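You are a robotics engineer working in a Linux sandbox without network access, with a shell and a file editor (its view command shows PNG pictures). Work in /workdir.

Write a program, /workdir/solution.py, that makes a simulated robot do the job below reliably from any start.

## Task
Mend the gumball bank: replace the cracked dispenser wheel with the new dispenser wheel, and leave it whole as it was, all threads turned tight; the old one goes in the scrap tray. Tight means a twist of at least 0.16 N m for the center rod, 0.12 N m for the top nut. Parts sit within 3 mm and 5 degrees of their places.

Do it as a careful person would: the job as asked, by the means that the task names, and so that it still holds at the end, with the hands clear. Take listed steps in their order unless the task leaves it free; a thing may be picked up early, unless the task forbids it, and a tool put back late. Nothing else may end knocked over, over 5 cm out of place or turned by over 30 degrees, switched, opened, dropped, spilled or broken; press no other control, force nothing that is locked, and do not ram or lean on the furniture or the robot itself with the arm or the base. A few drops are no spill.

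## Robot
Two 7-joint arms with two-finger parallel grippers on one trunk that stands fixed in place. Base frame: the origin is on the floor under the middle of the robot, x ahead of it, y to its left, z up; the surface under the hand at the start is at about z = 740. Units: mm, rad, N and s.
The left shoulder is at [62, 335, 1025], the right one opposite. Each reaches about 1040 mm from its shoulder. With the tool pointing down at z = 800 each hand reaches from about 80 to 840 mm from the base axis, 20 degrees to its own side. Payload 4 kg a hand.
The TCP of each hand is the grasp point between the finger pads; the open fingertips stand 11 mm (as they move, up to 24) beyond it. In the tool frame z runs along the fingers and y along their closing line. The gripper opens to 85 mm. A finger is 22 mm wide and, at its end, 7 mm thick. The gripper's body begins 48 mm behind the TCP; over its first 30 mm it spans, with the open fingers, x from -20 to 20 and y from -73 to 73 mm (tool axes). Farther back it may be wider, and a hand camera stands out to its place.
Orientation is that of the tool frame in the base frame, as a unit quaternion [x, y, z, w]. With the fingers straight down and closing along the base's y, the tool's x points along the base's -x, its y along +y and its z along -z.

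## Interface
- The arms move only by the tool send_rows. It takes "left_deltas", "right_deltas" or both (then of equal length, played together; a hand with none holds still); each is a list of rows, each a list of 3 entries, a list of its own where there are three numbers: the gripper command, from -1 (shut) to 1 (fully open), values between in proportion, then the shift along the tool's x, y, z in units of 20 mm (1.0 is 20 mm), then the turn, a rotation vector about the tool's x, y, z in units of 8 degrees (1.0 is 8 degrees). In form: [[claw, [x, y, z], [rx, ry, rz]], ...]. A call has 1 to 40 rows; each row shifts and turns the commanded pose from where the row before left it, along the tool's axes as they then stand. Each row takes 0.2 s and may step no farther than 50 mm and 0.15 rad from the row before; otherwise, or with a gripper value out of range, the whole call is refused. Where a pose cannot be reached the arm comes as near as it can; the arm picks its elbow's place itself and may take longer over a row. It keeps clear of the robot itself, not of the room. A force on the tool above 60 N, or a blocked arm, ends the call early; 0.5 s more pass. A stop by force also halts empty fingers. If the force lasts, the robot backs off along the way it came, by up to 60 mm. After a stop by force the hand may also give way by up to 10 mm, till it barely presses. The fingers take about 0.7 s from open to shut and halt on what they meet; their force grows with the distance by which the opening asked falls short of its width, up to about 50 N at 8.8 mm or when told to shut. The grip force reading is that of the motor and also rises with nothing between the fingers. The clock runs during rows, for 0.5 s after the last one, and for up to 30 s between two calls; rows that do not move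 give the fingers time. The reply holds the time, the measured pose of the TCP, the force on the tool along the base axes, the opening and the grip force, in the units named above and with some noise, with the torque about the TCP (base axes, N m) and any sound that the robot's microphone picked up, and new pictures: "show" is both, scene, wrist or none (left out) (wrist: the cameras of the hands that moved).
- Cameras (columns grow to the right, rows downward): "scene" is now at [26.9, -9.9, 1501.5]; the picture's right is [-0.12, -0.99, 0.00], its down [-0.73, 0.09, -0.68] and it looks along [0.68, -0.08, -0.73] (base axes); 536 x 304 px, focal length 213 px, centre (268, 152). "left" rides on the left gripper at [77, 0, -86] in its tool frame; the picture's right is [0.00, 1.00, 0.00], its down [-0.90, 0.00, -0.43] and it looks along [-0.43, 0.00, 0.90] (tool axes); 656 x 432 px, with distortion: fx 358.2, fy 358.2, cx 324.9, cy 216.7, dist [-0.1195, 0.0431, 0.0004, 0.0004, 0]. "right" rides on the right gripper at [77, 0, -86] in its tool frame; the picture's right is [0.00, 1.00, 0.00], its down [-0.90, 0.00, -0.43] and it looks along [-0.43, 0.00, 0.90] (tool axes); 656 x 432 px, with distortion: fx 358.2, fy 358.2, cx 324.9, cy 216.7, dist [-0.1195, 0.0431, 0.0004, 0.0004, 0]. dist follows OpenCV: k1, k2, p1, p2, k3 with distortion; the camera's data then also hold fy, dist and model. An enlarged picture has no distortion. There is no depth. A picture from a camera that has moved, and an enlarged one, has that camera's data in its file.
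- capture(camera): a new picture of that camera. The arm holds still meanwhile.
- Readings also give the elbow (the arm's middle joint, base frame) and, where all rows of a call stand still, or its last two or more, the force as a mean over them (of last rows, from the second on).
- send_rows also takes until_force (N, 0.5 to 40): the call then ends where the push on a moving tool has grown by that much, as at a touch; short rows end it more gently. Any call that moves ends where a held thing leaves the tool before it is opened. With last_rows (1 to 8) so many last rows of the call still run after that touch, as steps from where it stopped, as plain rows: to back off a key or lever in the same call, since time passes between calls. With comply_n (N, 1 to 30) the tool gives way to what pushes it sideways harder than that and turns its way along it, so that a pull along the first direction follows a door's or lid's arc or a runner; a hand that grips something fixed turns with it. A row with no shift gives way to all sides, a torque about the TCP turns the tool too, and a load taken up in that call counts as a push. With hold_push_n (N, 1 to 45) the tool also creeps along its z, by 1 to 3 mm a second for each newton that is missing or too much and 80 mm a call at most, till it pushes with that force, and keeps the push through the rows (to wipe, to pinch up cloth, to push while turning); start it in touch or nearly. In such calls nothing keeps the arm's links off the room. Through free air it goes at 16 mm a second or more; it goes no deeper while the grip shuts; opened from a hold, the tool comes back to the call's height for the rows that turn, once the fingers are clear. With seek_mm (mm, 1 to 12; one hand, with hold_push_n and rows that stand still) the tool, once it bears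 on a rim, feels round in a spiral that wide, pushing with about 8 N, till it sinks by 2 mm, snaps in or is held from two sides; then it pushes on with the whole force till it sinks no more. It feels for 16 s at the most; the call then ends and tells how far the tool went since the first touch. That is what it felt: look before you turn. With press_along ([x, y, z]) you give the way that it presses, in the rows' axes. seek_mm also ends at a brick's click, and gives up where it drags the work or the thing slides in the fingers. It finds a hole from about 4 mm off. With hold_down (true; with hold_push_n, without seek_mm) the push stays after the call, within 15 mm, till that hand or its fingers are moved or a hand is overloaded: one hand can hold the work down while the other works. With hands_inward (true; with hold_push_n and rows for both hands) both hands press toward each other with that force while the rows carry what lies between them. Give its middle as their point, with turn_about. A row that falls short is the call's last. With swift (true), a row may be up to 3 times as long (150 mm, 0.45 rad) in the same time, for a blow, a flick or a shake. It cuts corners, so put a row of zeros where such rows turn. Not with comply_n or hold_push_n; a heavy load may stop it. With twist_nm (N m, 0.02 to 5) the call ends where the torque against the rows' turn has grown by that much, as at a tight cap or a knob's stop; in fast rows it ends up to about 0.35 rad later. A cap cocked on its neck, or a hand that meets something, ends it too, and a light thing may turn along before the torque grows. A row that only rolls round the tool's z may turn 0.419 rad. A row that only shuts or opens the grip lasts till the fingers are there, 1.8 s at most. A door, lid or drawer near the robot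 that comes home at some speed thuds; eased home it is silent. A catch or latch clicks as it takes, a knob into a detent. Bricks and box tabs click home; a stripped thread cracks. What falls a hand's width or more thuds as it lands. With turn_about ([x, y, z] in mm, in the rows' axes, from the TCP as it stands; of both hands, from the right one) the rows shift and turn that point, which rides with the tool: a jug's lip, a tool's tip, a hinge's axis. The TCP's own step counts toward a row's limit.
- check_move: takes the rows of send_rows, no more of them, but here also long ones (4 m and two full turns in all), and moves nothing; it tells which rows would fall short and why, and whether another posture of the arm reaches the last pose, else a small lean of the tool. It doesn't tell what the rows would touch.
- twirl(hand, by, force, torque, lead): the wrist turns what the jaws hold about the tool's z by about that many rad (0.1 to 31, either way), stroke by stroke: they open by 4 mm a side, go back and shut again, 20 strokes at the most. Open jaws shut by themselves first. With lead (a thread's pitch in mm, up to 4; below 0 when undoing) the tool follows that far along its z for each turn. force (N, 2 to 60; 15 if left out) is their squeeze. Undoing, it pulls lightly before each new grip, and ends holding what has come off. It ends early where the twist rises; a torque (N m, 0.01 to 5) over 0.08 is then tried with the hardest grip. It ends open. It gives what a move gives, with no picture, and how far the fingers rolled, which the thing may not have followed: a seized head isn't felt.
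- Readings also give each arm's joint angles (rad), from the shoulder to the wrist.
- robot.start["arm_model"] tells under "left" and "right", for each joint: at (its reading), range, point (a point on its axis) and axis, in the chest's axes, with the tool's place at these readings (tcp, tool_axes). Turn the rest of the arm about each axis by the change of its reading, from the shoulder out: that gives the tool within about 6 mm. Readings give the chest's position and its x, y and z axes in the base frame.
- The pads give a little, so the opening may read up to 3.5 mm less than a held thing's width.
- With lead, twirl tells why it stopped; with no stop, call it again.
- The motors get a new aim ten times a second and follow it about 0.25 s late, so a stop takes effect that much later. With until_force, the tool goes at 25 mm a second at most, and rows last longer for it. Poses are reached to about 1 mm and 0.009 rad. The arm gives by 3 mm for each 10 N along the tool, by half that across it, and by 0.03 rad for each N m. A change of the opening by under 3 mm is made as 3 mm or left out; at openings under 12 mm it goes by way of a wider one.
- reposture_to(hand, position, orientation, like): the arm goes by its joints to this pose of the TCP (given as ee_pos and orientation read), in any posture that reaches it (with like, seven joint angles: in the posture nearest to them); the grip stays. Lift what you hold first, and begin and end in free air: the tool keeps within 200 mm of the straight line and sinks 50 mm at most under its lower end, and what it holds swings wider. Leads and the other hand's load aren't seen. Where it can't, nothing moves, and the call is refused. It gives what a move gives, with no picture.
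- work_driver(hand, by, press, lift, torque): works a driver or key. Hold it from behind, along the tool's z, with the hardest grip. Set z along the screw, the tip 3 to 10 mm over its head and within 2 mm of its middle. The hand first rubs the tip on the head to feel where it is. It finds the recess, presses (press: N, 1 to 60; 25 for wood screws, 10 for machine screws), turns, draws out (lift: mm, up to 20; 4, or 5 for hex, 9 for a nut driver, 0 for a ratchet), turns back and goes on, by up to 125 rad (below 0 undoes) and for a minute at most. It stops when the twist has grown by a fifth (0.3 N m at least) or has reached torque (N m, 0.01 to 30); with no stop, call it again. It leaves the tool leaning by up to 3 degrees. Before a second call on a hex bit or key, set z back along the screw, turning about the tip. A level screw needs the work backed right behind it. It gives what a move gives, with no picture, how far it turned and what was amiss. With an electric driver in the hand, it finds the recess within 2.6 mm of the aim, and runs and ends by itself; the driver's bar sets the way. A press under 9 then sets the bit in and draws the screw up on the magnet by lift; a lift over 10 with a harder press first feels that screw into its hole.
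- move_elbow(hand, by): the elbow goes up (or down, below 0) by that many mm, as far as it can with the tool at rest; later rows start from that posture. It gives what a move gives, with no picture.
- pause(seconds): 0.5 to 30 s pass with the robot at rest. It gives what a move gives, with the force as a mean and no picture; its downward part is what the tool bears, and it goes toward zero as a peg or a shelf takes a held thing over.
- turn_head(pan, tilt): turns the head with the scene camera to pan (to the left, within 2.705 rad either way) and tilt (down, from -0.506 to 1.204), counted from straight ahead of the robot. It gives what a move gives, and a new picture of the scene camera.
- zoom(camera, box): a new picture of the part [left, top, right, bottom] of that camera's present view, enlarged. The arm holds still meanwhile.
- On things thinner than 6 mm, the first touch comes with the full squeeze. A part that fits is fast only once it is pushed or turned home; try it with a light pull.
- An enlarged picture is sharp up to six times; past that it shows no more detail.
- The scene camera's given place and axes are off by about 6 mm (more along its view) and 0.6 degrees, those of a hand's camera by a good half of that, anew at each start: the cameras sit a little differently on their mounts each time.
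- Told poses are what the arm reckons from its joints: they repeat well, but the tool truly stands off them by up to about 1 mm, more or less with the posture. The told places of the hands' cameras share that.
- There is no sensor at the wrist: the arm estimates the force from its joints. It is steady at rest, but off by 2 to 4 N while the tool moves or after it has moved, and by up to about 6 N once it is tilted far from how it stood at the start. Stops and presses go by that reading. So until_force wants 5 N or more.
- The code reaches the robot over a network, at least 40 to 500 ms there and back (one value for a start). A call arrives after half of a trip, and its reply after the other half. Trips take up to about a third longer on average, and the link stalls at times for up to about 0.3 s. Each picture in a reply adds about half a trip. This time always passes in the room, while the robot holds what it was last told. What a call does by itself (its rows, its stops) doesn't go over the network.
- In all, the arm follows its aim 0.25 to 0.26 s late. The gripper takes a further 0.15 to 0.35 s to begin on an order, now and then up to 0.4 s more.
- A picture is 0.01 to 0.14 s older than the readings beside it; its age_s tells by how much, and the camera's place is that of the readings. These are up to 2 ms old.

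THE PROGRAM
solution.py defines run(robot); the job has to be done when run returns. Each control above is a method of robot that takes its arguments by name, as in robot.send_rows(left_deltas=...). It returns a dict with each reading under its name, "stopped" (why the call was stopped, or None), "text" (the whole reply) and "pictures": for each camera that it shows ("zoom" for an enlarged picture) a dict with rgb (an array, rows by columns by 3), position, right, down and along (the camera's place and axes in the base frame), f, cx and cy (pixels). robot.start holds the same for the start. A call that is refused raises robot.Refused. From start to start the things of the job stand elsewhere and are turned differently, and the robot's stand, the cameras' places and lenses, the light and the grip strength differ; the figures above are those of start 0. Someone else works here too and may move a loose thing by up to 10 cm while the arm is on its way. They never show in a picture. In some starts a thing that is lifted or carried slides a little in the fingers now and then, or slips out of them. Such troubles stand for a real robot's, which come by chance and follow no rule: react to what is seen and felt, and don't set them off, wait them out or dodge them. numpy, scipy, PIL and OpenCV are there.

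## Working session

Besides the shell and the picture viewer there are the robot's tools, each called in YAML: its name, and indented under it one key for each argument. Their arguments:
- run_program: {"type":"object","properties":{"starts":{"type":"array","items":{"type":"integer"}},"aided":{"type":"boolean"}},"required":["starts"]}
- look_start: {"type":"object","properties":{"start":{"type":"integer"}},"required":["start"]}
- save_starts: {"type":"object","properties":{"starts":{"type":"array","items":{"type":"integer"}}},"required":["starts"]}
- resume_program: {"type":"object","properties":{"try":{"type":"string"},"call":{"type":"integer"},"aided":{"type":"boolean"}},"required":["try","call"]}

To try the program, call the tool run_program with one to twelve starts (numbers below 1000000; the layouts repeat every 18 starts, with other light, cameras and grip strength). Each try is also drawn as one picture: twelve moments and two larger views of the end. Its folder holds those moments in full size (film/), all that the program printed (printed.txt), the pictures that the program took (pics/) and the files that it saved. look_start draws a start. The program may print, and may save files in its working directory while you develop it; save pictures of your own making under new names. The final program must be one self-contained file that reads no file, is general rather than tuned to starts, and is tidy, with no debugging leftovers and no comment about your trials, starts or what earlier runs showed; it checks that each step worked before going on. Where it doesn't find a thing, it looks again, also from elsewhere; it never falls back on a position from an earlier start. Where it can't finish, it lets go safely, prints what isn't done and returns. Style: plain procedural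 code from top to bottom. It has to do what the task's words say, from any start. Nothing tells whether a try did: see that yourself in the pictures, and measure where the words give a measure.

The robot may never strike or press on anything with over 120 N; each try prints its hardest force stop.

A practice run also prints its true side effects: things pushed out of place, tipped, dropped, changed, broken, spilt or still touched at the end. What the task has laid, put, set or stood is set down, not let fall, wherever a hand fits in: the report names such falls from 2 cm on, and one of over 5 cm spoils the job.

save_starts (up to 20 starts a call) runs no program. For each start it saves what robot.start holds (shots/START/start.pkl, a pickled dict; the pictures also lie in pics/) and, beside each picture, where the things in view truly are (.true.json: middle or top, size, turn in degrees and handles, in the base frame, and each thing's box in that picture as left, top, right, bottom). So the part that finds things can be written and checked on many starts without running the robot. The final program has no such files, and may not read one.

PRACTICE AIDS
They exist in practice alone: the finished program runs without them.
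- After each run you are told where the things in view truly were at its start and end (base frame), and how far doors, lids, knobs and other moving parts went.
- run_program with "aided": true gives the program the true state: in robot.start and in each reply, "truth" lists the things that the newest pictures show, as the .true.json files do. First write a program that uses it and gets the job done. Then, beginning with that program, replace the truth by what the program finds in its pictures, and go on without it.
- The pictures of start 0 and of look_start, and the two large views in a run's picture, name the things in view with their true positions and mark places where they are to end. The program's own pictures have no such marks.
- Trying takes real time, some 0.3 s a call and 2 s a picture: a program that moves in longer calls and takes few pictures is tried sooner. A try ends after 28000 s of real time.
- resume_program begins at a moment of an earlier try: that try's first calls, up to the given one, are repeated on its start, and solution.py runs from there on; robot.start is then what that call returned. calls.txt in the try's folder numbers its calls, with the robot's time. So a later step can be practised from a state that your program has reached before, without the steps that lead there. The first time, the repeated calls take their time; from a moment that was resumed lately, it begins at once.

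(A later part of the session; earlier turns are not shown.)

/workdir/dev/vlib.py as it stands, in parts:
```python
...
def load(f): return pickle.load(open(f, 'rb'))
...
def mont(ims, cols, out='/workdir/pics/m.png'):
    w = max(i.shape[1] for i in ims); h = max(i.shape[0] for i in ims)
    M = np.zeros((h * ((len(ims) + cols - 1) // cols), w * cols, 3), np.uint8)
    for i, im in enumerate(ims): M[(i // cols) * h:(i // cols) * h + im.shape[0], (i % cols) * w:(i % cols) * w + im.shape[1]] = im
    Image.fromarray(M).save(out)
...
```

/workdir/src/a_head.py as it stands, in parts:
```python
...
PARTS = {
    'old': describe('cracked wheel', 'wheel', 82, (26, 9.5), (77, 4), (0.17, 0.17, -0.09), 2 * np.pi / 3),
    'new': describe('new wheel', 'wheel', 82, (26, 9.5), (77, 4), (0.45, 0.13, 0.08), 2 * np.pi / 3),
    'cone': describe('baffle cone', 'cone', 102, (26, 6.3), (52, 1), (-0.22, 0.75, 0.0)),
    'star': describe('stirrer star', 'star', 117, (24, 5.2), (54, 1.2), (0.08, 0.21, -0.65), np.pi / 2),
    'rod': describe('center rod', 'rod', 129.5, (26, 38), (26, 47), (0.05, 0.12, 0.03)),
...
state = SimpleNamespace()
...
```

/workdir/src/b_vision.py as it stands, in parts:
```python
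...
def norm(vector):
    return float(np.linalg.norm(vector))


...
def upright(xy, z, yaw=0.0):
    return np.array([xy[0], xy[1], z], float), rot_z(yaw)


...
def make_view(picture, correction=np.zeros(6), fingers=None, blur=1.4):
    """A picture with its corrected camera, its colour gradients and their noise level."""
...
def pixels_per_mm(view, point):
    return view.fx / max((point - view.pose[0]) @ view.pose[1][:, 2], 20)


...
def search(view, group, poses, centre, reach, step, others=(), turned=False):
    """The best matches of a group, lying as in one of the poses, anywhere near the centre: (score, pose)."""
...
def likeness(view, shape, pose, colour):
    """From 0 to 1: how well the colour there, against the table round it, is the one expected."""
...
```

run_program:
  starts: [0,1,2,3,4,5,7,8]
  aided: true

```text
start 0: the program ran to its end; ended at 851 s after 436 calls; force stops 0; side effects: none; picture: runs/018_start0/film.png
truly, at the start (base frame, mm): new dispenser wheel middle [608.0, -255.0, 750.0], turned -27.0 degrees; baffle cone middle [625.0, -100.0, 849.0], turned -90.0 degrees; stirrer star middle [625.0, -100.0, 863.0], turned -90.0 degrees; clear globe middle [625.0, -100.0, 884.0], turned -90.0 degrees; neck collar middle [625.0, -100.0, 937.0], turned -90.0 degrees; domed lid middle [625.0, -100.0, 949.0], turned -90.0 degrees; center rod middle [625.0, -100.0, 918.0], turned -90.0 degrees; top nut middle [625.0, -100.0, 967.0], turned -90.0 degrees; cracked dispenser wheel middle [625.0, -100.0, 832.0], turned -90.0 degrees; scrap top [745.0, 245.0, 744.0], turned -84.0 degrees; gumball bank stand middle [624.0, -100.0, 810.0], turned -90.0 degrees
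truly, at the end (base frame, mm): new dispenser wheel middle [608.0, -255.0, 750.0], turned -27.0 degrees; baffle cone middle [349.0, -160.0, 747.0], turned -119.0 degrees; stirrer star middle [410.0, -279.0, 746.0], turned -135.0 degrees; clear globe middle [560.0, -421.0, 791.0], turned -90.0 degrees; neck collar middle [439.0, -187.0, 748.0], turned 104.0 degrees; domed lid middle [509.0, -260.0, 750.0], turned 12.0 degrees; center rod middle [420.0, -40.0, 789.0], turned 45.0 degrees; top nut middle [540.0, -107.0, 753.0], turned 96.0 degrees; cracked dispenser wheel middle [531.0, 71.0, 750.0], turned -91.0 degrees; scrap top [745.0, 245.0, 744.0], turned -84.0 degrees; gumball bank stand middle [625.0, -100.0, 810.0], turned -90.0 degrees; scrap tray middle [745.0, 245.0, 755.0], turned -84.0 degrees
nut r=85 tilt 85 z 753.0 -> FAIL 76s ['the right hand met something on its way down', 'the right hand met something on its way down', 'the right hand met something on its way down', 'the right hand met something on its way down']
lid r=106 tilt 0 z 750.0 -> OK 50s 
collar r=119 tilt 24 z 755.0 -> OK 51s 
globe r=326 tilt 0 z 791.0 -> OK 77s ['the fingers did not close on the clear globe']
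rod r=261 tilt 90 z 753.0 -> OK 52s 
star r=170 tilt 0 z 746.0 -> OK 30s 
cone r=281 tilt 0 z 747.0 -> OK 23s 
old r=358 tilt 0 z 750.0 -> OK 37s

start 1: the program ran to its end; ended at 898 s after 448 calls; force stops 0; side effects: none; picture: runs/018_start1/film.png
truly, at the start (base frame, mm): new dispenser wheel middle [586.0, -240.0, 750.0], turned -37.0 degrees; baffle cone middle [575.0, 0.0, 849.0], turned -90.0 degrees; stirrer star middle [575.0, 0.0, 863.0], turned -90.0 degrees; clear globe middle [575.0, 0.0, 884.0], turned -90.0 degrees; neck collar middle [575.0, 0.0, 937.0], turned -90.0 degrees; domed lid middle [575.0, 0.0, 949.0], turned -90.0 degrees; center rod middle [575.0, 0.0, 918.0], turned -90.0 degrees; top nut middle [575.0, 0.0, 967.0], turned -90.0 degrees; cracked dispenser wheel middle [575.0, 0.0, 832.0], turned -90.0 degrees; scrap top [539.0, 226.0, 744.0], turned -119.0 degrees; scrap tray middle [539.0, 226.0, 755.0], turned -119.0 degrees; gumball bank stand middle [574.0, 0.0, 810.0], turned -90.0 degrees
truly, at the end (base frame, mm): new dispenser wheel middle [585.0, -244.0, 750.0], turned -41.0 degrees; baffle cone middle [490.0, -251.0, 747.0], turned -167.0 degrees; stirrer star middle [654.0, -69.0, 746.0], turned -170.0 degrees; clear globe middle [391.0, 79.0, 791.0], turned -90.0 degrees; neck collar middle [390.0, -89.0, 748.0], turned -8.0 degrees; domed lid middle [624.0, -198.0, 752.0], turned -28.0 degrees; center rod middle [422.0, -9.0, 753.0], turned -80.0 degrees; top nut middle [460.0, -160.0, 748.0], turned 126.0 degrees; cracked dispenser wheel middle [331.0, 230.0, 750.0], turned 24.0 degrees; scrap top [539.0, 226.0, 744.0], turned -119.0 degrees; scrap tray middle [539.0, 226.0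, 755.0], turned -119.0 degrees; gumball bank stand middle [574.0, 0.0, 810.0], turned -89.0 degrees
nut r=162 tilt 180 z 748.0 -> OK 141s ['the right arm cannot reach [ 460. -130. 1040.]']
lid r=203 tilt 169 z 752.0 -> FAIL 44s ['the right arm cannot reach [ 5.740e+02 -1.000e+00  1.005e+03]', 'the right arm cannot reach [ 5.740e+02 -1.000e+00  1.005e+03]', 'the right arm cannot reach [ 5.740e+02 -1.000e+00  1.005e+03]', 'the right arm cannot reach [ 5.740e+02 -1.000e+00  1.005e+03]']
collar r=197 tilt 0 z 748.0 -> OK 27s 
globe r=198 tilt 0 z 791.0 -> OK 22s 
rod r=152 tilt 90 z 753.0 -> FAIL 33s ['the right arm cannot reach [ 574.   -0. 1011.]', 'the right arm cannot reach [ 574.   -0. 1011.]', 'the right arm cannot reach [ 574.   -0. 1011.]', 'the right arm cannot reach [ 574.   -0. 1011.]']
star r=42 tilt 7 z 847.0 -> FAIL 37s ['the right arm cannot reach [573.   0. 918.]', 'the right arm cannot reach [573.   0. 918.]', 'the right arm cannot reach [573.   0. 918.]', 'the right arm cannot reach [573.   0. 918.]']
cone r=288 tilt 180 z 747.0 -> OK 77s 
old r=156 tilt 0 z 750.0 -> OK 40s

start 2: the program ran to its end; ended at 299 s after 140 calls; force stops 0; side effects: none; picture: runs/018_start2/film.png
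truly, at the start (base frame, mm): new dispenser wheel middle [657.0, -210.0, 750.0], turned 171.0 degrees; baffle cone middle [625.0, 0.0, 849.0], turned -90.0 degrees; stirrer star middle [625.0, 0.0, 863.0], turned -90.0 degrees; clear globe middle [625.0, 0.0, 884.0], turned -90.0 degrees; neck collar middle [625.0, 0.0, 937.0], turned -90.0 degrees; domed lid middle [625.0, 0.0, 949.0], turned -90.0 degrees; center rod middle [625.0, 0.0, 918.0], turned -90.0 degrees; top nut middle [625.0, 0.0, 967.0], turned -90.0 degrees; cracked dispenser wheel middle [625.0, 0.0, 832.0], turned -90.0 degrees; scrap top [800.0, 286.0, 744.0], turned -101.0 degrees; gumball bank stand middle [624.0, 0.0, 810.0], turned -90.0 degrees
truly, at the end (base frame, mm): new dispenser wheel middle [657.0, -210.0, 750.0], turned 171.0 degrees; baffle cone middle [625.0, 0.0, 849.0], turned -90.0 degrees; stirrer star middle [625.0, 0.0, 863.0], turned -90.0 degrees; clear globe middle [625.0, 0.0, 884.0], turned -90.0 degrees; neck collar middle [624.0, 0.0, 937.0], turned -90.0 degrees; domed lid middle [472.0, -34.0, 750.0], turned -178.0 degrees; center rod middle [625.0, 0.0, 918.0], turned -90.0 degrees; top nut middle [510.0, -160.0, 748.0], turned -158.0 degrees; cracked dispenser wheel middle [625.0, 0.0, 832.0], turned -90.0 degrees; scrap top [800.0, 286.0, 744.0], turned -101.0 degrees; gumball bank stand middle [624.0, 0.0, 810.0], turned -90.0 degrees
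nut r=249 tilt 85 z 753.0 -> OK 75s 
lid r=155 tilt 0 z 750.0 -> FAIL 6s ['the right arm cannot reach [ 472.  -45. 1040.]', 'the right arm cannot reach [ 472.  -45. 1040.]', 'the right arm cannot reach [ 472.  -45. 1040.]', 'the right arm cannot reach [ 472.  -45. 1040.]']
~~~~~~~~~~~~~~~^^^^^^^^^^^
  File "solution.py", line 1006, in hover_over_bank
    travel(hand, pointing_down([*state.bank, stack_top() + 38], yaw))
    ~~~~~~^^^^^^^^^^^^^^^^^^^^^^^^^^^^^^^^^^^^^^^^^^^^^^^^^^^^^^^^^^^
  File "solution.py", line 693, in travel
    raise Trouble(f'the {hand} arm cannot reach {np.round(target[0])}')
<run_path>.Trouble: the right arm cannot reach [ 624.   -0. 1005.]

start 3: the program ran to its end; ended at 880 s after 452 calls; force stops 0; side effects: none; picture: runs/018_start3/film.png
truly, at the start (base frame, mm): new dispenser wheel middle [480.0, -462.0, 750.0], turned -133.0 degrees; baffle cone middle [575.0, -150.0, 849.0], turned -90.0 degrees; stirrer star middle [575.0, -150.0, 863.0], turned -90.0 degrees; clear globe middle [575.0, -150.0, 884.0], turned -90.0 degrees; neck collar middle [575.0, -150.0, 937.0], turned -90.0 degrees; domed lid middle [575.0, -150.0, 949.0], turned -90.0 degrees; center rod middle [575.0, -150.0, 918.0], turned -90.0 degrees; top nut middle [575.0, -150.0, 967.0], turned -90.0 degrees; cracked dispenser wheel middle [575.0, -150.0, 832.0], turned -90.0 degrees; scrap top [614.0, 245.0, 744.0], turned -125.0 degrees; gumball bank stand middle [574.0, -150.0, 810.0], turned -90.0 degrees; scrap tray middle [614.0, 245.0, 755.0], turned -125.0 degrees
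truly, at the end (base frame, mm): new dispenser wheel middle [480.0, -462.0, 750.0], turned -133.0 degrees; baffle cone middle [379.0, -450.0, 747.0], turned -67.0 degrees; stirrer star middle [310.0, -270.0, 746.0], turned 45.0 degrees; clear globe middle [389.0, -80.0, 791.0], turned -90.0 degrees; neck collar middle [388.0, -352.0, 748.0], turned -60.0 degrees; domed lid middle [400.0, -240.0, 750.0], turned -45.0 degrees; center rod middle [509.0, 39.0, 789.0], turned -170.0 degrees; top nut middle [480.0, -321.0, 748.0], turned -96.0 degrees; cracked dispenser wheel middle [379.0, 80.0, 750.0], turned -75.0 degrees; scrap top [614.0, 245.0, 744.0], turned -125.0 degrees; scrap tray middle [614.0, 245.0, 755.0], turned -125.0 degrees; gumball bank stand middle [575.0, -150.0, 810.0], turned -90.0 degrees
nut r=160 tilt 85 z 753.0 -> OK 83s 
lid r=106 tilt 0 z 750.0 -> OK 38s 
collar r=270 tilt 0 z 748.0 -> OK 23s 
globe r=187 tilt 0 z 791.0 -> OK 24s 
rod r=156 tilt 90 z 753.0 -> OK 94s 
star r=141 tilt 0 z 746.0 -> OK 63s 
cone r=106 tilt 0 z 747.0 -> OK 31s 
old r=217 tilt 14 z 758.0 -> OK 65s

start 4: the program ran to its end; ended at 866 s after 435 calls; force stops 0; side effects: none; picture: runs/018_start4/film.png
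truly, at the start (base frame, mm): new dispenser wheel middle [665.0, -183.0, 750.0], turned 139.0 degrees; baffle cone middle [625.0, 0.0, 849.0], turned -90.0 degrees; stirrer star middle [625.0, 0.0, 863.0], turned -90.0 degrees; clear globe middle [625.0, 0.0, 884.0], turned -90.0 degrees; neck collar middle [625.0, 0.0, 937.0], turned -90.0 degrees; domed lid middle [625.0, 0.0, 949.0], turned -90.0 degrees; center rod middle [625.0, 0.0, 918.0], turned -90.0 degrees; top nut middle [625.0, 0.0, 967.0], turned -90.0 degrees; cracked dispenser wheel middle [625.0, 0.0, 832.0], turned -90.0 degrees; scrap top [624.0, 316.0, 744.0], turned -87.0 degrees
truly, at the end (base frame, mm): new dispenser wheel middle [666.0, -183.0, 750.0], turned 139.0 degrees; baffle cone middle [448.0, 183.0, 747.0], turned 22.0 degrees; stirrer star middle [361.0, -61.0, 746.0], turned 135.0 degrees; clear globe middle [390.0, -253.0, 791.0], turned -90.0 degrees; neck collar middle [430.0, 8.0, 748.0], turned -17.0 degrees; domed lid middle [450.0, -91.0, 750.0], turned -83.0 degrees; center rod middle [559.0, -312.0, 789.0], turned 37.0 degrees; top nut middle [529.0, -171.0, 748.0], turned -127.0 degrees; cracked dispenser wheel middle [400.0, 99.0, 750.0], turned -67.0 degrees; scrap top [624.0, 316.0, 744.0], turned -87.0 degrees; gumball bank stand middle [625.0, 0.0, 810.0], turned -90.0 degrees; scrap tray middle [624.0, 316.0, 755.0], turned -87.0 degrees
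nut r=229 tilt 180 z 748.0 -> OK 78s 
lid r=104 tilt 0 z 750.0 -> OK 48s 
collar r=215 tilt 180 z 748.0 -> OK 64s 
globe r=339 tilt 0 z 791.0 -> OK 24s 
rod r=246 tilt 90 z 753.0 -> OK 64s 
star r=227 tilt 0 z 746.0 -> OK 31s 
cone r=253 tilt 180 z 747.0 -> FAIL 5s ['the right arm cannot reach [ 459.  140. 1040.]', 'the right arm cannot reach [ 459.  140. 1040.]', 'the right arm cannot reach [ 459.  140. 1040.]', 'the right arm cannot reach [ 459.  140. 1040.]']
old r=115 tilt 0 z 750.0 -> OK 65s

start 5: the program ran to its end; ended at 988 s after 433 calls; force stops 0; side effects: gb wheel old was dropped, not set down; picture: runs/018_start5/film.png
truly, at the start (base frame, mm): new dispenser wheel middle [516.0, -416.0, 750.0], turned -59.0 degrees; baffle cone middle [575.0, -100.0, 849.0], turned -90.0 degrees; stirrer star middle [575.0, -100.0, 863.0], turned -90.0 degrees; clear globe middle [575.0, -100.0, 884.0], turned -90.0 degrees; neck collar middle [575.0, -100.0, 937.0], turned -90.0 degrees; domed lid middle [575.0, -100.0, 949.0], turned -90.0 degrees; center rod middle [575.0, -100.0, 918.0], turned -90.0 degrees; top nut middle [575.0, -100.0, 967.0], turned -90.0 degrees; cracked dispenser wheel middle [575.0, -100.0, 832.0], turned -90.0 degrees; scrap top [636.0, 140.0, 744.0], turned -80.0 degrees; scrap tray middle [636.0, 140.0, 755.0], turned -80.0 degrees; gumball bank stand middle [574.0, -100.0, 810.0], turned -90.0 degrees
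truly, at the end (base frame, mm): new dispenser wheel middle [517.0, -422.0, 750.0], turned -57.0 degrees; baffle cone middle [520.0, -300.0, 747.0], turned -127.0 degrees; stirrer star middle [381.0, -420.0, 746.0], turned -45.0 degrees; clear globe middle [397.0, -7.0, 791.0], turned -89.0 degrees; neck collar middle [449.0, -351.0, 748.0], turned -80.0 degrees; domed lid middle [390.0, -171.0, 750.0], turned -66.0 degrees; center rod middle [320.0, -291.0, 789.0], turned 165.0 degrees; top nut middle [451.0, -250.0, 748.0], turned -103.0 degrees; cracked dispenser wheel middle [408.0, -347.0, 752.0], turned 28.0 degrees; scrap top [636.0, 140.0, 744.0], turned -80.0 degrees; gumball bank stand middle [574.0, -100.0, 810.0], turned -90.0 degrees; scrap tray middle [636.0, 140.0, 755.0], turned -80.0 degrees
nut r=291 tilt 0 z 748.0 -> OK 68s 
lid r=109 tilt 0 z 750.0 -> OK 58s 
collar r=103 tilt 0 z 748.0 -> OK 67s 
globe r=195 tilt 0 z 791.0 -> OK 31s 
rod r=162 tilt 90 z 753.0 -> OK 104s ['the right arm cannot reach [413. -94. 804.]']
star r=374 tilt 0 z 746.0 -> OK 34s 
cone r=215 tilt 0 z 747.0 -> OK 41s ['the right arm cannot reach [ 524. -309.  795.]']
old r=297 tilt 171 z 752.0 -> FAIL 60s ['the right arm cannot reach [ 574. -100.  918.]', 'the right arm cannot reach [ 574. -100.  918.]', 'the right arm cannot reach [ 574. -100.  918.]', 'the right arm cannot reach [ 574. -100.  918.]']

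start 7: the program ran to its end; ended at 1126 s after 484 calls; force stops 0; side effects: none; picture: runs/018_start7/film.png
truly, at the start (base frame, mm): new dispenser wheel middle [598.0, -213.0, 750.0], turned 17.0 degrees; baffle cone middle [575.0, -50.0, 849.0], turned -90.0 degrees; stirrer star middle [575.0, -50.0, 863.0], turned -90.0 degrees; clear globe middle [575.0, -50.0, 884.0], turned -90.0 degrees; neck collar middle [575.0, -50.0, 937.0], turned -90.0 degrees; domed lid middle [575.0, -50.0, 949.0], turned -90.0 degrees; center rod middle [575.0, -50.0, 918.0], turned -90.0 degrees; top nut middle [575.0, -50.0, 967.0], turned -90.0 degrees; cracked dispenser wheel middle [575.0, -50.0, 832.0], turned -90.0 degrees; scrap top [715.0, 173.0, 744.0], turned -123.0 degrees
truly, at the end (base frame, mm): new dispenser wheel middle [598.0, -213.0, 750.0], turned 17.0 degrees; baffle cone middle [299.0, -140.0, 747.0], turned -128.0 degrees; stirrer star middle [460.0, -369.0, 746.0], turned 45.0 degrees; clear globe middle [389.0, 20.0, 791.0], turned -90.0 degrees; neck collar middle [510.0, -288.0, 748.0], turned -115.0 degrees; domed lid middle [390.0, -140.0, 750.0], turned -110.0 degrees; center rod middle [350.0, -290.0, 789.0], turned 47.0 degrees; top nut middle [459.0, -209.0, 748.0], turned -38.0 degrees; cracked dispenser wheel middle [479.0, 151.0, 750.0], turned -90.0 degrees; scrap top [715.0, 173.0, 744.0], turned -123.0 degrees; gumball bank stand middle [575.0, -50.0, 810.0], turned -90.0 degrees; scrap tray middle [715.0, 173.0, 755.0], turned -123.0 degrees
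nut r=230 tilt 0 z 748.0 -> OK 31s 
lid r=102 tilt 0 z 750.0 -> OK 70s 
collar r=106 tilt 0 z 748.0 -> OK 69s 
globe r=199 tilt 0 z 791.0 -> FAIL 102s ['the fingers met something on their way down', 'the fingers met something on their way down', 'the fingers met something on their way down', 'the fingers met something on their way down']
rod r=190 tilt 90 z 753.0 -> OK 114s 
star r=338 tilt 180 z 746.0 -> OK 77s 
cone r=125 tilt 0 z 747.0 -> OK 96s 
old r=255 tilt 0 z 750.0 -> OK 41s

start 8: the program ran to its end; ended at 1062 s after 561 calls; force stops 0; side effects: none; picture: runs/018_start8/film.png
truly, at the start (base frame, mm): new dispenser wheel middle [599.0, -302.0, 750.0], turned -136.0 degrees; baffle cone middle [625.0, -50.0, 849.0], turned -90.0 degrees; stirrer star middle [625.0, -50.0, 863.0], turned -90.0 degrees; clear globe middle [625.0, -50.0, 884.0], turned -90.0 degrees; neck collar middle [625.0, -50.0, 937.0], turned -90.0 degrees; domed lid middle [625.0, -50.0, 949.0], turned -90.0 degrees; center rod middle [625.0, -50.0, 918.0], turned -90.0 degrees; top nut middle [625.0, -50.0, 967.0], turned -90.0 degrees; cracked dispenser wheel middle [625.0, -50.0, 832.0], turned -90.0 degrees; scrap top [715.0, 289.0, 744.0], turned -58.0 degrees
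truly, at the end (base frame, mm): new dispenser wheel middle [599.0, -301.0, 750.0], turned -136.0 degrees; baffle cone middle [450.0, -381.0, 747.0], turned -165.0 degrees; stirrer star middle [560.0, -391.0, 746.0], turned -45.0 degrees; clear globe middle [447.0, 39.0, 791.0], turned -87.0 degrees; neck collar middle [505.0, -293.0, 748.0], turned -54.0 degrees; domed lid middle [440.0, -120.0, 750.0], turned 75.0 degrees; center rod middle [369.0, -240.0, 789.0], turned 40.0 degrees; top nut middle [500.0, -199.0, 748.0], turned 8.0 degrees; cracked dispenser wheel middle [346.0, 149.0, 750.0], turned -106.0 degrees; scrap top [715.0, 289.0, 744.0], turned -58.0 degrees; gumball bank stand middle [625.0, -50.0, 810.0], turned -90.0 degrees; scrap tray middle [715.0, 289.0, 755.0], turned -58.0 degrees
nut r=108 tilt 180 z 748.0 -> OK 90s 
lid r=85 tilt 90 z 766.0 -> OK 93s 
collar r=251 tilt 15 z 753.0 -> OK 52s 
globe r=194 tilt 0 z 791.0 -> OK 24s 
rod r=161 tilt 90 z 753.0 -> OK 99s 
star r=347 tilt 0 z 746.0 -> OK 26s 
cone r=316 tilt 172 z 749.0 -> OK 82s 
old r=109 tilt 29 z 767.0 -> FAIL 124s ['the cracked wheel did not come to bear on the table', 'no free place was found for the cracked wheel', 'no free place was found for the cracked wheel', 'no free place was found for the cracked wheel']
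```

```bash
cd /workdir; grep -A12 "DROP lid" runs/018_start2/log.txt | cut -c1-170; grep -B3 -A6 "DROP cone" runs/018_start4/log.txt | cut -c1-170; cat > solution.py <<'E'
import numpy as np
def run(robot):
    s = robot.start
    print(s['text'][:1500])
    print(robot.check_move(right_deltas=[[1, [0, 0, 0], [0, 0, 10]]])['text'])
    print(robot.check_move(right_deltas=[[1, [0, 0, 0], [0, 0, -10]]])['text'])
E
```

```text
 133  290.0 DROP lid lean 60 h 163 near False T[472.0, -34.0, 750.0] y-178.0 t0 z740.0
 133  290.0 > recover right
 134  291.4   > find_lost right
 134  291.4     > search_table right lid
 135  294.2       ! search_table Trouble the right arm cannot reach [ 472.  -45. 1040.]
 135  294.2     ! find_lost Trouble the right arm cannot reach [ 472.  -45. 1040.]
 135  294.2   ! recover Trouble the right arm cannot reach [ 472.  -45. 1040.]
 135  294.2 > recover right
 135  294.2   > find_lost right
 135  294.2     > search_table right lid
 136  294.9       ! search_table Trouble the right arm cannot reach [ 472.  -45. 1040.]
 136  294.9     ! find_lost Trouble the right arm cannot reach [ 472.  -45. 1040.]
 136  294.9   ! recover Trouble the right arm cannot reach [ 472.  -45. 1040.]
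 374  752.8   fit cone True T[625.0, 0.0, 849.0] y-90.0 t0 z842.0
 376  757.2   feel False <624.7,1.8,871.7 y-90.2 t-0.1,-0.1v>  [-0.5, -1.3, -2.0]
 377  759.2   close_on right cone <624.7,1.2,842.1 y0.0 t0.0,-0.0> -> None
 383  771.0 DROP cone lean 75 h 130 near False T[448.0, 183.0, 747.0] y22.0 t180 z740.0
 383  771.0 > recover right
 384  772.7   > find_lost right
 384  772.7     > search_table right cone
 385  773.6       ! search_table Trouble the right arm cannot reach [ 459.  140. 1040.]
 385  773.6     ! find_lost Trouble the right arm cannot reach [ 459.  140. 1040.]
 385  773.6   ! recover Trouble the right arm cannot reach [ 459.  140. 1040.]
```

resume_program:
  try: "018_start2"
  call: 136
  aided: true

```text
start 2: the program ran to its end; ended at 295 s after 2 calls; force stops 0; side effects: none; picture: runs/019_start2/film.png
truly, at the start (base frame, mm): new dispenser wheel middle [657.0, -210.0, 750.0], turned 171.0 degrees; baffle cone middle [625.0, 0.0, 849.0], turned -90.0 degrees; stirrer star middle [625.0, 0.0, 863.0], turned -90.0 degrees; clear globe middle [625.0, 0.0, 884.0], turned -90.0 degrees; neck collar middle [625.0, 0.0, 937.0], turned -90.0 degrees; domed lid middle [625.0, 0.0, 949.0], turned -90.0 degrees; center rod middle [625.0, 0.0, 918.0], turned -90.0 degrees; top nut middle [625.0, 0.0, 967.0], turned -90.0 degrees; cracked dispenser wheel middle [625.0, 0.0, 832.0], turned -90.0 degrees; scrap top [800.0, 286.0, 744.0], turned -101.0 degrees; gumball bank stand middle [624.0, 0.0, 810.0], turned -90.0 degrees
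truly, at the end (base frame, mm): new dispenser wheel middle [657.0, -210.0, 750.0], turned 171.0 degrees; baffle cone middle [625.0, 0.0, 849.0], turned -90.0 degrees; stirrer star middle [625.0, 0.0, 863.0], turned -90.0 degrees; clear globe middle [625.0, 0.0, 884.0], turned -90.0 degrees; neck collar middle [624.0, 0.0, 937.0], turned -90.0 degrees; domed lid middle [472.0, -34.0, 750.0], turned -178.0 degrees; center rod middle [625.0, 0.0, 918.0], turned -90.0 degrees; top nut middle [510.0, -160.0, 748.0], turned -158.0 degrees; cracked dispenser wheel middle [625.0, 0.0, 832.0], turned -90.0 degrees; scrap top [800.0, 286.0, 744.0], turned -101.0 degrees; gumball bank stand middle [624.0, 0.0, 810.0], turned -90.0 degrees
t: 294.9
left_ee_pos: [278.9, 450.3, 1119.8]
left_orientation: [-0.706, 0.708, 0.002, 0.001]
left_contact_force: [-0.3, 0.1, -1.1]
left_wrist_torque: [-0.07, -0.07, -0.06]
left_grip_width: 85.0
left_gripper_force: 0.1
left_joint angles: [-0.733, -0.152, -0.185, 1.756, -0.024, 1.536, 2.124]
left_elbow: [8.0, 291.1, 1441.1]
right_ee_pos: [459.1, -54.7, 1023.9]
right_orientation: [0.707, 0.703, 0.078, 0.025]
right_contact_force: [-0.9, -1.1, 1.0]
right_wrist_torque: [0.13, -0.35, 0.07]
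right_grip_width: 72.8
right_gripper_force: 0.0
right_joint angles: [0.01, 1.25, -2.124, 1.529, -1.744, -2.051, 3.063]
right_elbow: [458.0, -341.2, 1162.9]
right hand out of reach, approached as far as the arm can: row 1 (row 1: joint 6, 7 at its end (1 is at the shoulder); short by 12.0 mm and 0.07 rad)
right joints allow a turn about the tool's z of: [6.283, 0.0]
chest position: [-0.2, 0.1, 1024.8]
chest axes: [[1.0, 0.0, 0.0], [0.0, 1.0, 0.0], [0.0, 0.0, 1.0]]
head pan, tilt: [0.002, 0.949]
every row is in reach
right hand would fall short: row 1 (row 1: joint 6, 7 at its end (1 is at the shoulder); short by 1.0 mm and 1.396 rad; another posture of the arm reaches the last pose)
```

```bash
cd /workdir; f() { grep -A$3 "DROP $2" runs/018_start$1/log.txt | grep -vE "> (recover|find_lost|search_table|look_down_on)|< look_down|! (find_lost|recover|search_table)|strays" | cut -c1-${4:-175} | sed 's/  */ /g'; echo; }; f 0 nut 32; f 7 globe 28; f 8 old 36
```

```text
 69 179.6 DROP nut lean 0 h 150 near True T[540.0, -107.0, 753.0] y96.0 t85 z735.0
 73 186.1 refine nut <622.4,-98.0,964.6 y0.0 t-0.0,-0.0> q=0.45 from <622.5,-98.0,964.6 y0.0 t0.0,0.0> pic 13
 73 186.1 fit nut False T[540.0, -107.0, 753.0] y96.0 t85 z735.0
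 75 189.5 refine nut <628.4,-101.3,964.6 y0.0 t0.0,-0.0> q=0.45 from <627.5,-101.0,964.6 y0.0 t0.0,0.0> pic 14
 75 189.5 fit nut False T[540.0, -107.0, 753.0] y96.0 t85 z735.0
 77 192.9 refine nut <629.8,-103.2,964.6 y0.0 t0.0,0.0> q=0.37 from <629.5,-103.0,964.6 y0.0 t0.0,0.0> pic 15
 77 192.9 fit nut False T[540.0, -107.0, 753.0] y96.0 t85 z735.0
 80 198.5 recognise nut [534.75, -110.25, 739.6] -> <531.4,-108.7,750.6 y3.9 t57.0,4.1> tilt 86 T[540.0, -107.0, 753.0] y96.0 t85 z735.0 pic 17
 82 203.1 recognise nut [539.86, -108.09, 751.25] -> <549.4,-115.8,756.7 y179.8 t17.1,-1.0v> tilt 163 T[540.0, -107.0, 753.0] y96.0 t85 z735.0 pic 18
 82 203.1 > pick_up right nut
 82 203.1 choose_grip right nut <549.4,-115.8,756.7 y179.8 t17.1,-1.0v> -> (<541.6,-115.3,767.8 y-3.5 t-16.9,1.0v> False)
 84 216.1 feel True <540.4,-114.5,833.2 y-3.5 t-16.9,0.9v> [-1.4, 0.8, 1.5]
 85 218.1 ! pick_up Trouble the right hand met something on its way down
 85 218.1 > pick_up right nut
 85 218.1 choose_grip right nut <549.4,-115.8,756.7 y179.8 t17.1,-1.0v> -> (<541.6,-115.3,767.8 y176.5 t-16.9,1.0v> False)
 87 230.1 feel True <540.6,-113.4,833.6 y176.8 t-17.0,0.7v> [-2.5, 1.3, 0.9]
 88 232.1 ! pick_up Trouble the right hand met something on its way down
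 88 232.1 > pick_up right nut
 88 232.1 choose_grip right nut <549.4,-115.8,756.7 y179.8 t17.1,-1.0v> -> (<547.2,-115.7,768.6 y-3.5 t-0.0,-0.0v> False)
 90 242.6 feel True <548.3,-116.4,869.8 y-3.9 t-0.8,-0.1v> [-2.3, -1.0, -0.2]
 91 244.2 ! pick_up Trouble the right hand met something on its way down
 91 244.2 > pick_up right nut
 91 244.2 choose_grip right nut <549.4,-115.8,756.7 y179.8 t17.1,-1.0v> -> (<547.2,-115.7,768.6 y176.5 t-0.0,-0.0v> False)
 93 254.8 feel True <548.3,-114.5,874.4 y176.2 t-0.7,-0.3v> [-2.2, 0.2, 3.2]

 197 461.6 DROP globe lean 0 h 20 near False T[389.0, 20.0, 791.0] y-90.0 t0 z740.0
 201 465.8 recognise globe [481.54, -268.85, 740.0] -> None T[389.0, 20.0, 791.0] y-90.0 t0 z740.0 pic 50
 202 465.8 recognise globe [547.26, -278.06, 740.0] -> None T[389.0, 20.0, 791.0] y-90.0 t0 z740.0 pic 51
 203 465.8 recognise globe [562.26, -152.01, 791.0] -> None T[389.0, 20.0, 791.0] y-90.0 t0 z740.0 pic 52
 204 465.8 recognise globe [481.74, -190.88, 791.0] -> None T[389.0, 20.0, 791.0] y-90.0 t0 z740.0 pic 53
 207 478.5 recognise globe [440.29, -44.19, 740.0] -> None T[389.0, 20.0, 791.0] y-90.0 t0 z740.0 pic 55
 208 478.5 recognise globe [381.0, -99.0, 740.0] -> None T[389.0, 20.0, 791.0] y-90.0 t0 z740.0 pic 56
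 209 478.5 recognise globe [184.58, 50.46, 791.0] -> None T[389.0, 20.0, 791.0] y-90.0 t0 z740.0 pic 57
 210 478.5 recognise globe [575.43, -13.55, 791.0] -> <537.2,-41.5,754.0 y59.9 t9.8,15.4> tilt 19 T[389.0, 20.0, 791.0] y-90.0 t0 z740.0 pic 58
 212 491.3 recognise globe [545.85, -27.74, 802.34] -> <565.4,-52.8,843.3 y119.6 t7.5,-17.6v> tilt 161 T[389.0, 20.0, 791.0] y-90.0 t0 z740.0 pic 59
 212 491.3 > pick_up right globe
 212 491.3 choose_grip right globe <565.4,-52.8,843.3 y119.6 t7.5,-17.6v> -> (<550.4,-17.5,765.3 y-67.0 t-6.6,15.6v> False)
 214 495.7 refine globe <563.8,-49.3,843.4 y119.7 t7.8,-17.7v> q=0.38 from <563.4,-49.8,843.3 y119.6 t7.5,-17.6v> pic 60
 214 495.7 fit globe True T[389.0, 20.0, 791.0] y-90.0 t0 z740.0
 216 501.3 feel True <549.8,-13.1,855.5 y-67.2 t-7.3,15.0v> [-0.8, -0.5, 1.9]
 217 502.7 ! pick_up Trouble the fingers met something on their way down
 218 506.2 > pick_up right globe
 218 506.2 choose_grip right globe <563.8,-49.3,843.4 y119.7 t7.8,-17.7v> -> (<548.2,-13.8,765.3 y113.7 t-6.8,15.5v> False)
 220 512.1 refine globe <567.6,-57.9,843.7 y119.5 t6.7,-18.7v> q=0.64 from <567.8,-57.3,843.4 y119.7 t7.8,-17.7v> pic 61
 220 512.1 fit globe True T[389.0, 20.0, 791.0] y-90.0 t0 z740.0
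 220 512.1 choose_grip right globe <567.6,-57.9,843.7 y119.5 t6.7,-18.7v> -> (<554.2,-20.8,765.3 y109.8 t-5.7,15.9v> False)

 489 937.0 DROP old lean 0 h 30 near True T[516.0, -51.0, 767.0] y-2.0 t29 z738.0
 493 942.1 recognise old [516.71, -54.35, 740.0] -> <520.4,-49.9,757.9 y148.9 t-27.7,-2.3> tilt 29 T[516.0, -51.0, 767.0] y-2.0 t29 z738.0 pic 117
 495 952.9 recognise old [515.51, -50.27, 766.63] -> <521.1,-50.8,758.7 y149.1 t-27.9,-1.8> tilt 29 T[516.0, -51.0, 767.0] y-2.0 t29 z738.0 pic 118
 495 952.9 > pick_up right old
 496 958.9 choose_grip right old <521.1,-50.8,758.7 y149.1 t-27.9,-1.8> -> (<519.1,-50.9,771.1 y3.7 t-0.0,-0.0v> False)
 498 960.1 refine wheel <521.2,-50.6,758.6 y149.1 t-28.1,-1.9> q=0.98 from <521.1,-50.8,758.7 y149.1 t-27.9,-1.8> pic 119
 498 960.1 fit old True T[516.0, -51.0, 767.0] y-2.0 t29 z738.0
 500 964.3 feel False <519.4,-51.0,770.2 y3.7 t0.1,0.1v> [-0.5, -1.2, 2.3]
 501 965.7 close_on right old <521.2,-50.6,758.6 y149.1 t-28.1,-1.9> -> None
 502 966.9 > lay_down right False
 503 966.9 load old True <-1.9,-0.0,12.2 y145.5 t-26.5,0.3> T[515.0, -51.0, 778.0] y-1.0 t27 z750.0 q [0.95, 0.95, 0.31] pic 120
 504 966.9 laying_pose right [[-1.0, -0.06, -0.0], [-0.06, 1.0, 0.0], [0.0, 0.0, -1.0]] -> <420.0,197.3,769.9 y-90.0 t-0.1,-0.1v>
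 506 975.2 feel False <421.2,199.0,763.5 y-90.3 t-0.0,-0.3v> foot 751.3 [-0.9, -0.2, 3.9]
 506 975.2 ! lay_down Trouble the cracked wheel did not come to bear on the table
 506 975.2 ! pick_up Trouble the cracked wheel did not come to bear on the table
 506 975.2 > park right
 508 978.3 load old True <-1.9,-0.0,12.2 y145.5 t-26.5,0.3> T[419.0, 200.0, 769.0] y-159.0 t34 z737.0 q [0.31, 0.3, 0.31] pic 121
 510 982.1 feel True <416.4,197.7,758.2 y-150.2 t-22.9,-13.1v> foot 746.5 [-0.8, -1.7, 3.9]
 511 983.5 feel True <416.5,198.1,758.5 y-150.0 t-23.1,-13.0v> foot 746.8 [-0.5, -2.7, 3.1]
 514 989.8 load old True <0.8,0.6,12.4 y141.1 t-15.5,1.8> T[351.0, -80.0, 768.0] y-159.0 t12 z748.0 q [0.91, 0.44, 0.36] pic 122
 516 993.4 feel True <346.1,-81.5,758.7 y-149.8 t-14.2,-6.1v> foot 747.0 [0.1, -0.2, 3.1]
 517 994.7 feel True <346.2,-81.9,758.6 y-149.8 t-14.2,-6.3v> foot 746.9 [-0.3, -0.2, 2.4]
 520 999.3 load old True <0.3,0.5,12.3 y141.3 t-15.5,1.7> T[350.0, 149.0, 765.0] y-99.0 t0 z755.0 q [0.93, 0.93, 0.47] pic 123
 522 1002.6 feel True <349.1,146.2,758.6 y-90.2 t-1.9,-15.6v> foot 746.9 [0.0, -0.4, 3.0]
 523 1004.1 feel True <349.3,146.1,758.4 y-90.1 t-1.7,-15.5v> foot 746.7 [1.0, -0.6, 3.6]
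 524 1005.1 ! park Trouble no free place was found for the cracked wheel
 524 1005.1 > park right
 526 1007.4 load old True <0.1,0.5,12.5 y141.2 t-15.5,1.8> T[420.0, 200.0, 766.0] y-99.0 t0 z755.0 q [0.93, 0.93, 0.93] pic 124
```

```bash
cd /workdir; cat >> dev/vlib.py <<'E'
def pic_files(run):
    return [f for f in sorted(glob.glob(f'/workdir/runs/{run}/pics/*.png'), key=lambda f: int(os.path.basename(f).split('_')[0])) if not os.path.basename(f).startswith('000')]
def pic(run, n): return np.array(Image.open(pic_files(run)[n - 1]).convert('RGB'))
def pic_view(run, n, blur=1.0, correction=np.zeros(6)):
    import json
    f = pic_files(run)[n - 1]; j = json.load(open(f[:-4] + '.json')); j['rgb'] = pic(run, n)
    return make_view(j, correction, None, blur)
E
grep -A14 "DROP globe" runs/018_start0/log.txt | grep -E "recogn|fit|DROP|strays" | cut -c1-170; python3 - <<'E'
exec(open('/workdir/dev/vlib.py').read())
mont([pic('018_start7', n) for n in (49, 54)], 2)
E
```

```text
 203  428.6 DROP globe lean 0 h 20 near False T[559.0, -421.0, 791.0] y-90.0 t0 z740.0
 206  431.7       strays . globe [560.34, -420.93] -> ([549.56, -419.12, 739.6] [605.74, -466.85, 739.6] [452.15, -819.59, 739.6] [669.76, -822.26, 739.6])
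 207  431.7       recognise globe [549.56, -419.12, 739.6] -> <559.2,-420.1,743.7 y0.0 t0.3,-0.0> tilt 0 T[559.0, -421.0, 791.0] y-90.0 t0 z740.0 pic 49
 209  436.0         recognise globe [559.44, -420.15, 794.72] -> None  T[509.0, -462.0, 791.0] y-90.0 t0 z740.0 pic 50
 211  439.9       recognise globe [605.74, -466.85, 739.6] -> None  T[505.0, -465.0, 791.0] y-90.0 t0 z740.0 pic 51
 212  439.9       recognise globe [452.15, -819.59, 739.6] -> None  T[505.0, -465.0, 791.0] y-90.0 t0 z740.0 pic 52
 213  439.9       recognise globe [669.76, -822.26, 739.6] -> None  T[505.0, -465.0, 791.0] y-90.0 t0 z740.0 pic 53
 214  439.9       recognise globe [560.34, -420.93, 790.6] -> None  T[505.0, -465.0, 791.0] y-90.0 t0 z740.0 pic 54
 215  439.9       recognise globe [729.76, -620.89, 790.6] -> None  T[505.0, -465.0, 791.0] y-90.0 t0 z740.0 pic 55
 217  451.6       strays . globe [560.34, -420.93] -> ([538.18, -438.18, 739.6] [552.73, -498.12, 739.6] [523.33, -549.58, 739.6] [481.2, -547.59, 739.6])
 218  451.6       recognise globe [538.18, -438.18, 739.6] -> <508.3,-404.1,839.9 y-60.7 t-4.1,16.9v> tilt 162 T[505.0, -465.0, 791.0] y-90.0 t0 z740.0 pic 57
```

View /workdir/pics/m.png

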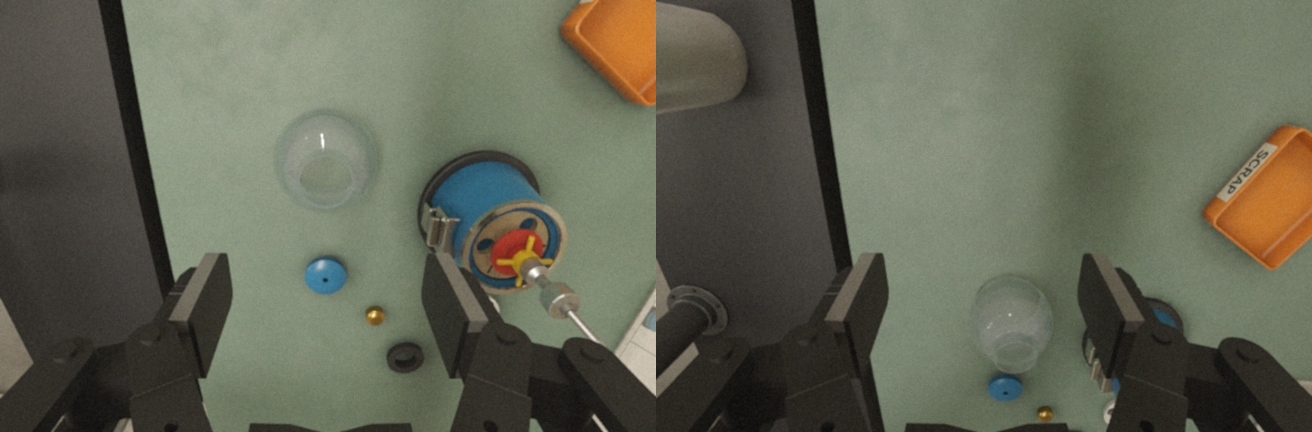

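```bash
cd /workdir; cat > dev/t13.py <<'E'
exec(open('/workdir/dev/vlib.py').read())
state.table = 740; state.tray = None
cases = [(pic_view, ('018_start7', 49), (389, 20)), (pic_view, ('018_start7', 54), (389, 20)), (pic_view, ('018_start0', 48), (559, -421)), (pic_view, ('018_start0', 56), (505, -465))]
def from_rec(r, blur):
    p = r; pc = dict(rgb=p['rgb'], position=p['pose'][0], right=p['pose'][1][:,0], down=p['pose'][1][:,1], along=p['pose'][1][:,2], f=p['fx'], fy=p['fy'], cx=p['cx'], cy=p['cy'], dist=p['dist'])
    return make_view(pc, np.zeros(6), p['fingers'], blur)
for s in range(12, 20):
    try: recs = load(f'/workdir/runs/015_start{s}/drops.pkl')
    except Exception: continue
    for r in recs:
        if r['name'] == 'globe' and r['truth']: cases.append((from_rec, (r['wide'],), r['truth']['centre'][:2]))
for mk, a, c in cases:
    out = []
    for blur in (1.0, 1.8, 2.6):
        v = mk(*a, blur); part = PARTS['globe']
        step = float(np.clip(2.5 / pixels_per_mm(v, np.r_[c, 740]), 2.5, 5))
        m = search(v, [('globe', 0)], [upright((0, 0), 740)], np.array(c) + [30, 40], 250, step)
        rated = [(round(sc, 2), round(likeness(v, 'globe', p, part.colour), 2), round(norm(p[0][:2] - c))) for sc, p in m]
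        good = [x for x in rated if x[2] < 15]; bad = [x for x in rated if x[2] >= 15]
        out.append(f"{good[0] if good else None} vs {max(bad, key=lambda x: x[0] * x[1])}")
    print(' | '.join(out))
E
python3 dev/t13.py
```

```text
None vs (0.2, 0.9, 218) | (0.23, 0.98, 5) vs (0.23, 0.95, 90) | (0.25, 0.98, 5) vs (0.25, 0.95, 90)
(0.3, 0.99, 7) vs (0.19, 0.97, 38) | (0.34, 0.99, 7) vs (0.16, 0.9, 217) | (0.32, 0.99, 7) vs (0.22, 0.95, 34)
(0.34, 0.99, 1) vs (0.21, 0.97, 286) | (0.35, 0.99, 1) vs (0.22, 0.97, 286) | (0.31, 0.99, 1) vs (0.22, 0.95, 286)
(0.37, 0.98, 2) vs (0.35, 0.93, 239) | (0.34, 0.98, 2) vs (0.35, 0.93, 239) | (0.27, 0.98, 2) vs (0.34, 0.93, 239)
(0.31, 0.99, 0) vs (0.18, 0.96, 139) | (0.34, 0.99, 0) vs (0.17, 0.97, 137) | (0.33, 0.99, 0) vs (0.22, 0.82, 235)
(0.3, 0.98, 0) vs (0.53, 0.89, 257) | (0.33, 0.98, 0) vs (0.54, 0.9, 258) | (0.32, 0.98, 0) vs (0.5, 0.92, 262)
None vs (0.2, 0.89, 102) | (0.21, 0.97, 0) vs (0.24, 0.88, 228) | None vs (0.25, 0.93, 232)
(0.27, 0.97, 2) vs (0.19, 0.97, 122) | (0.31, 0.97, 2) vs (0.21, 0.97, 122) | (0.3, 0.97, 2) vs (0.2, 0.97, 122)
(0.14, 0.96, 0) vs (0.18, 0.93, 107) | (0.16, 0.96, 0) vs (0.21, 0.93, 107) | (0.18, 0.98, 2) vs (0.23, 0.94, 109)
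None vs (0.19, 0.99, 16) | None vs (0.18, 0.95, 43) | None vs (0.17, 0.95, 43)
(0.24, 0.97, 0) vs (0.17, 0.96, 186) | (0.29, 0.97, 0) vs (0.2, 0.95, 151) | (0.28, 0.97, 0) vs (0.21, 0.95, 151)
```

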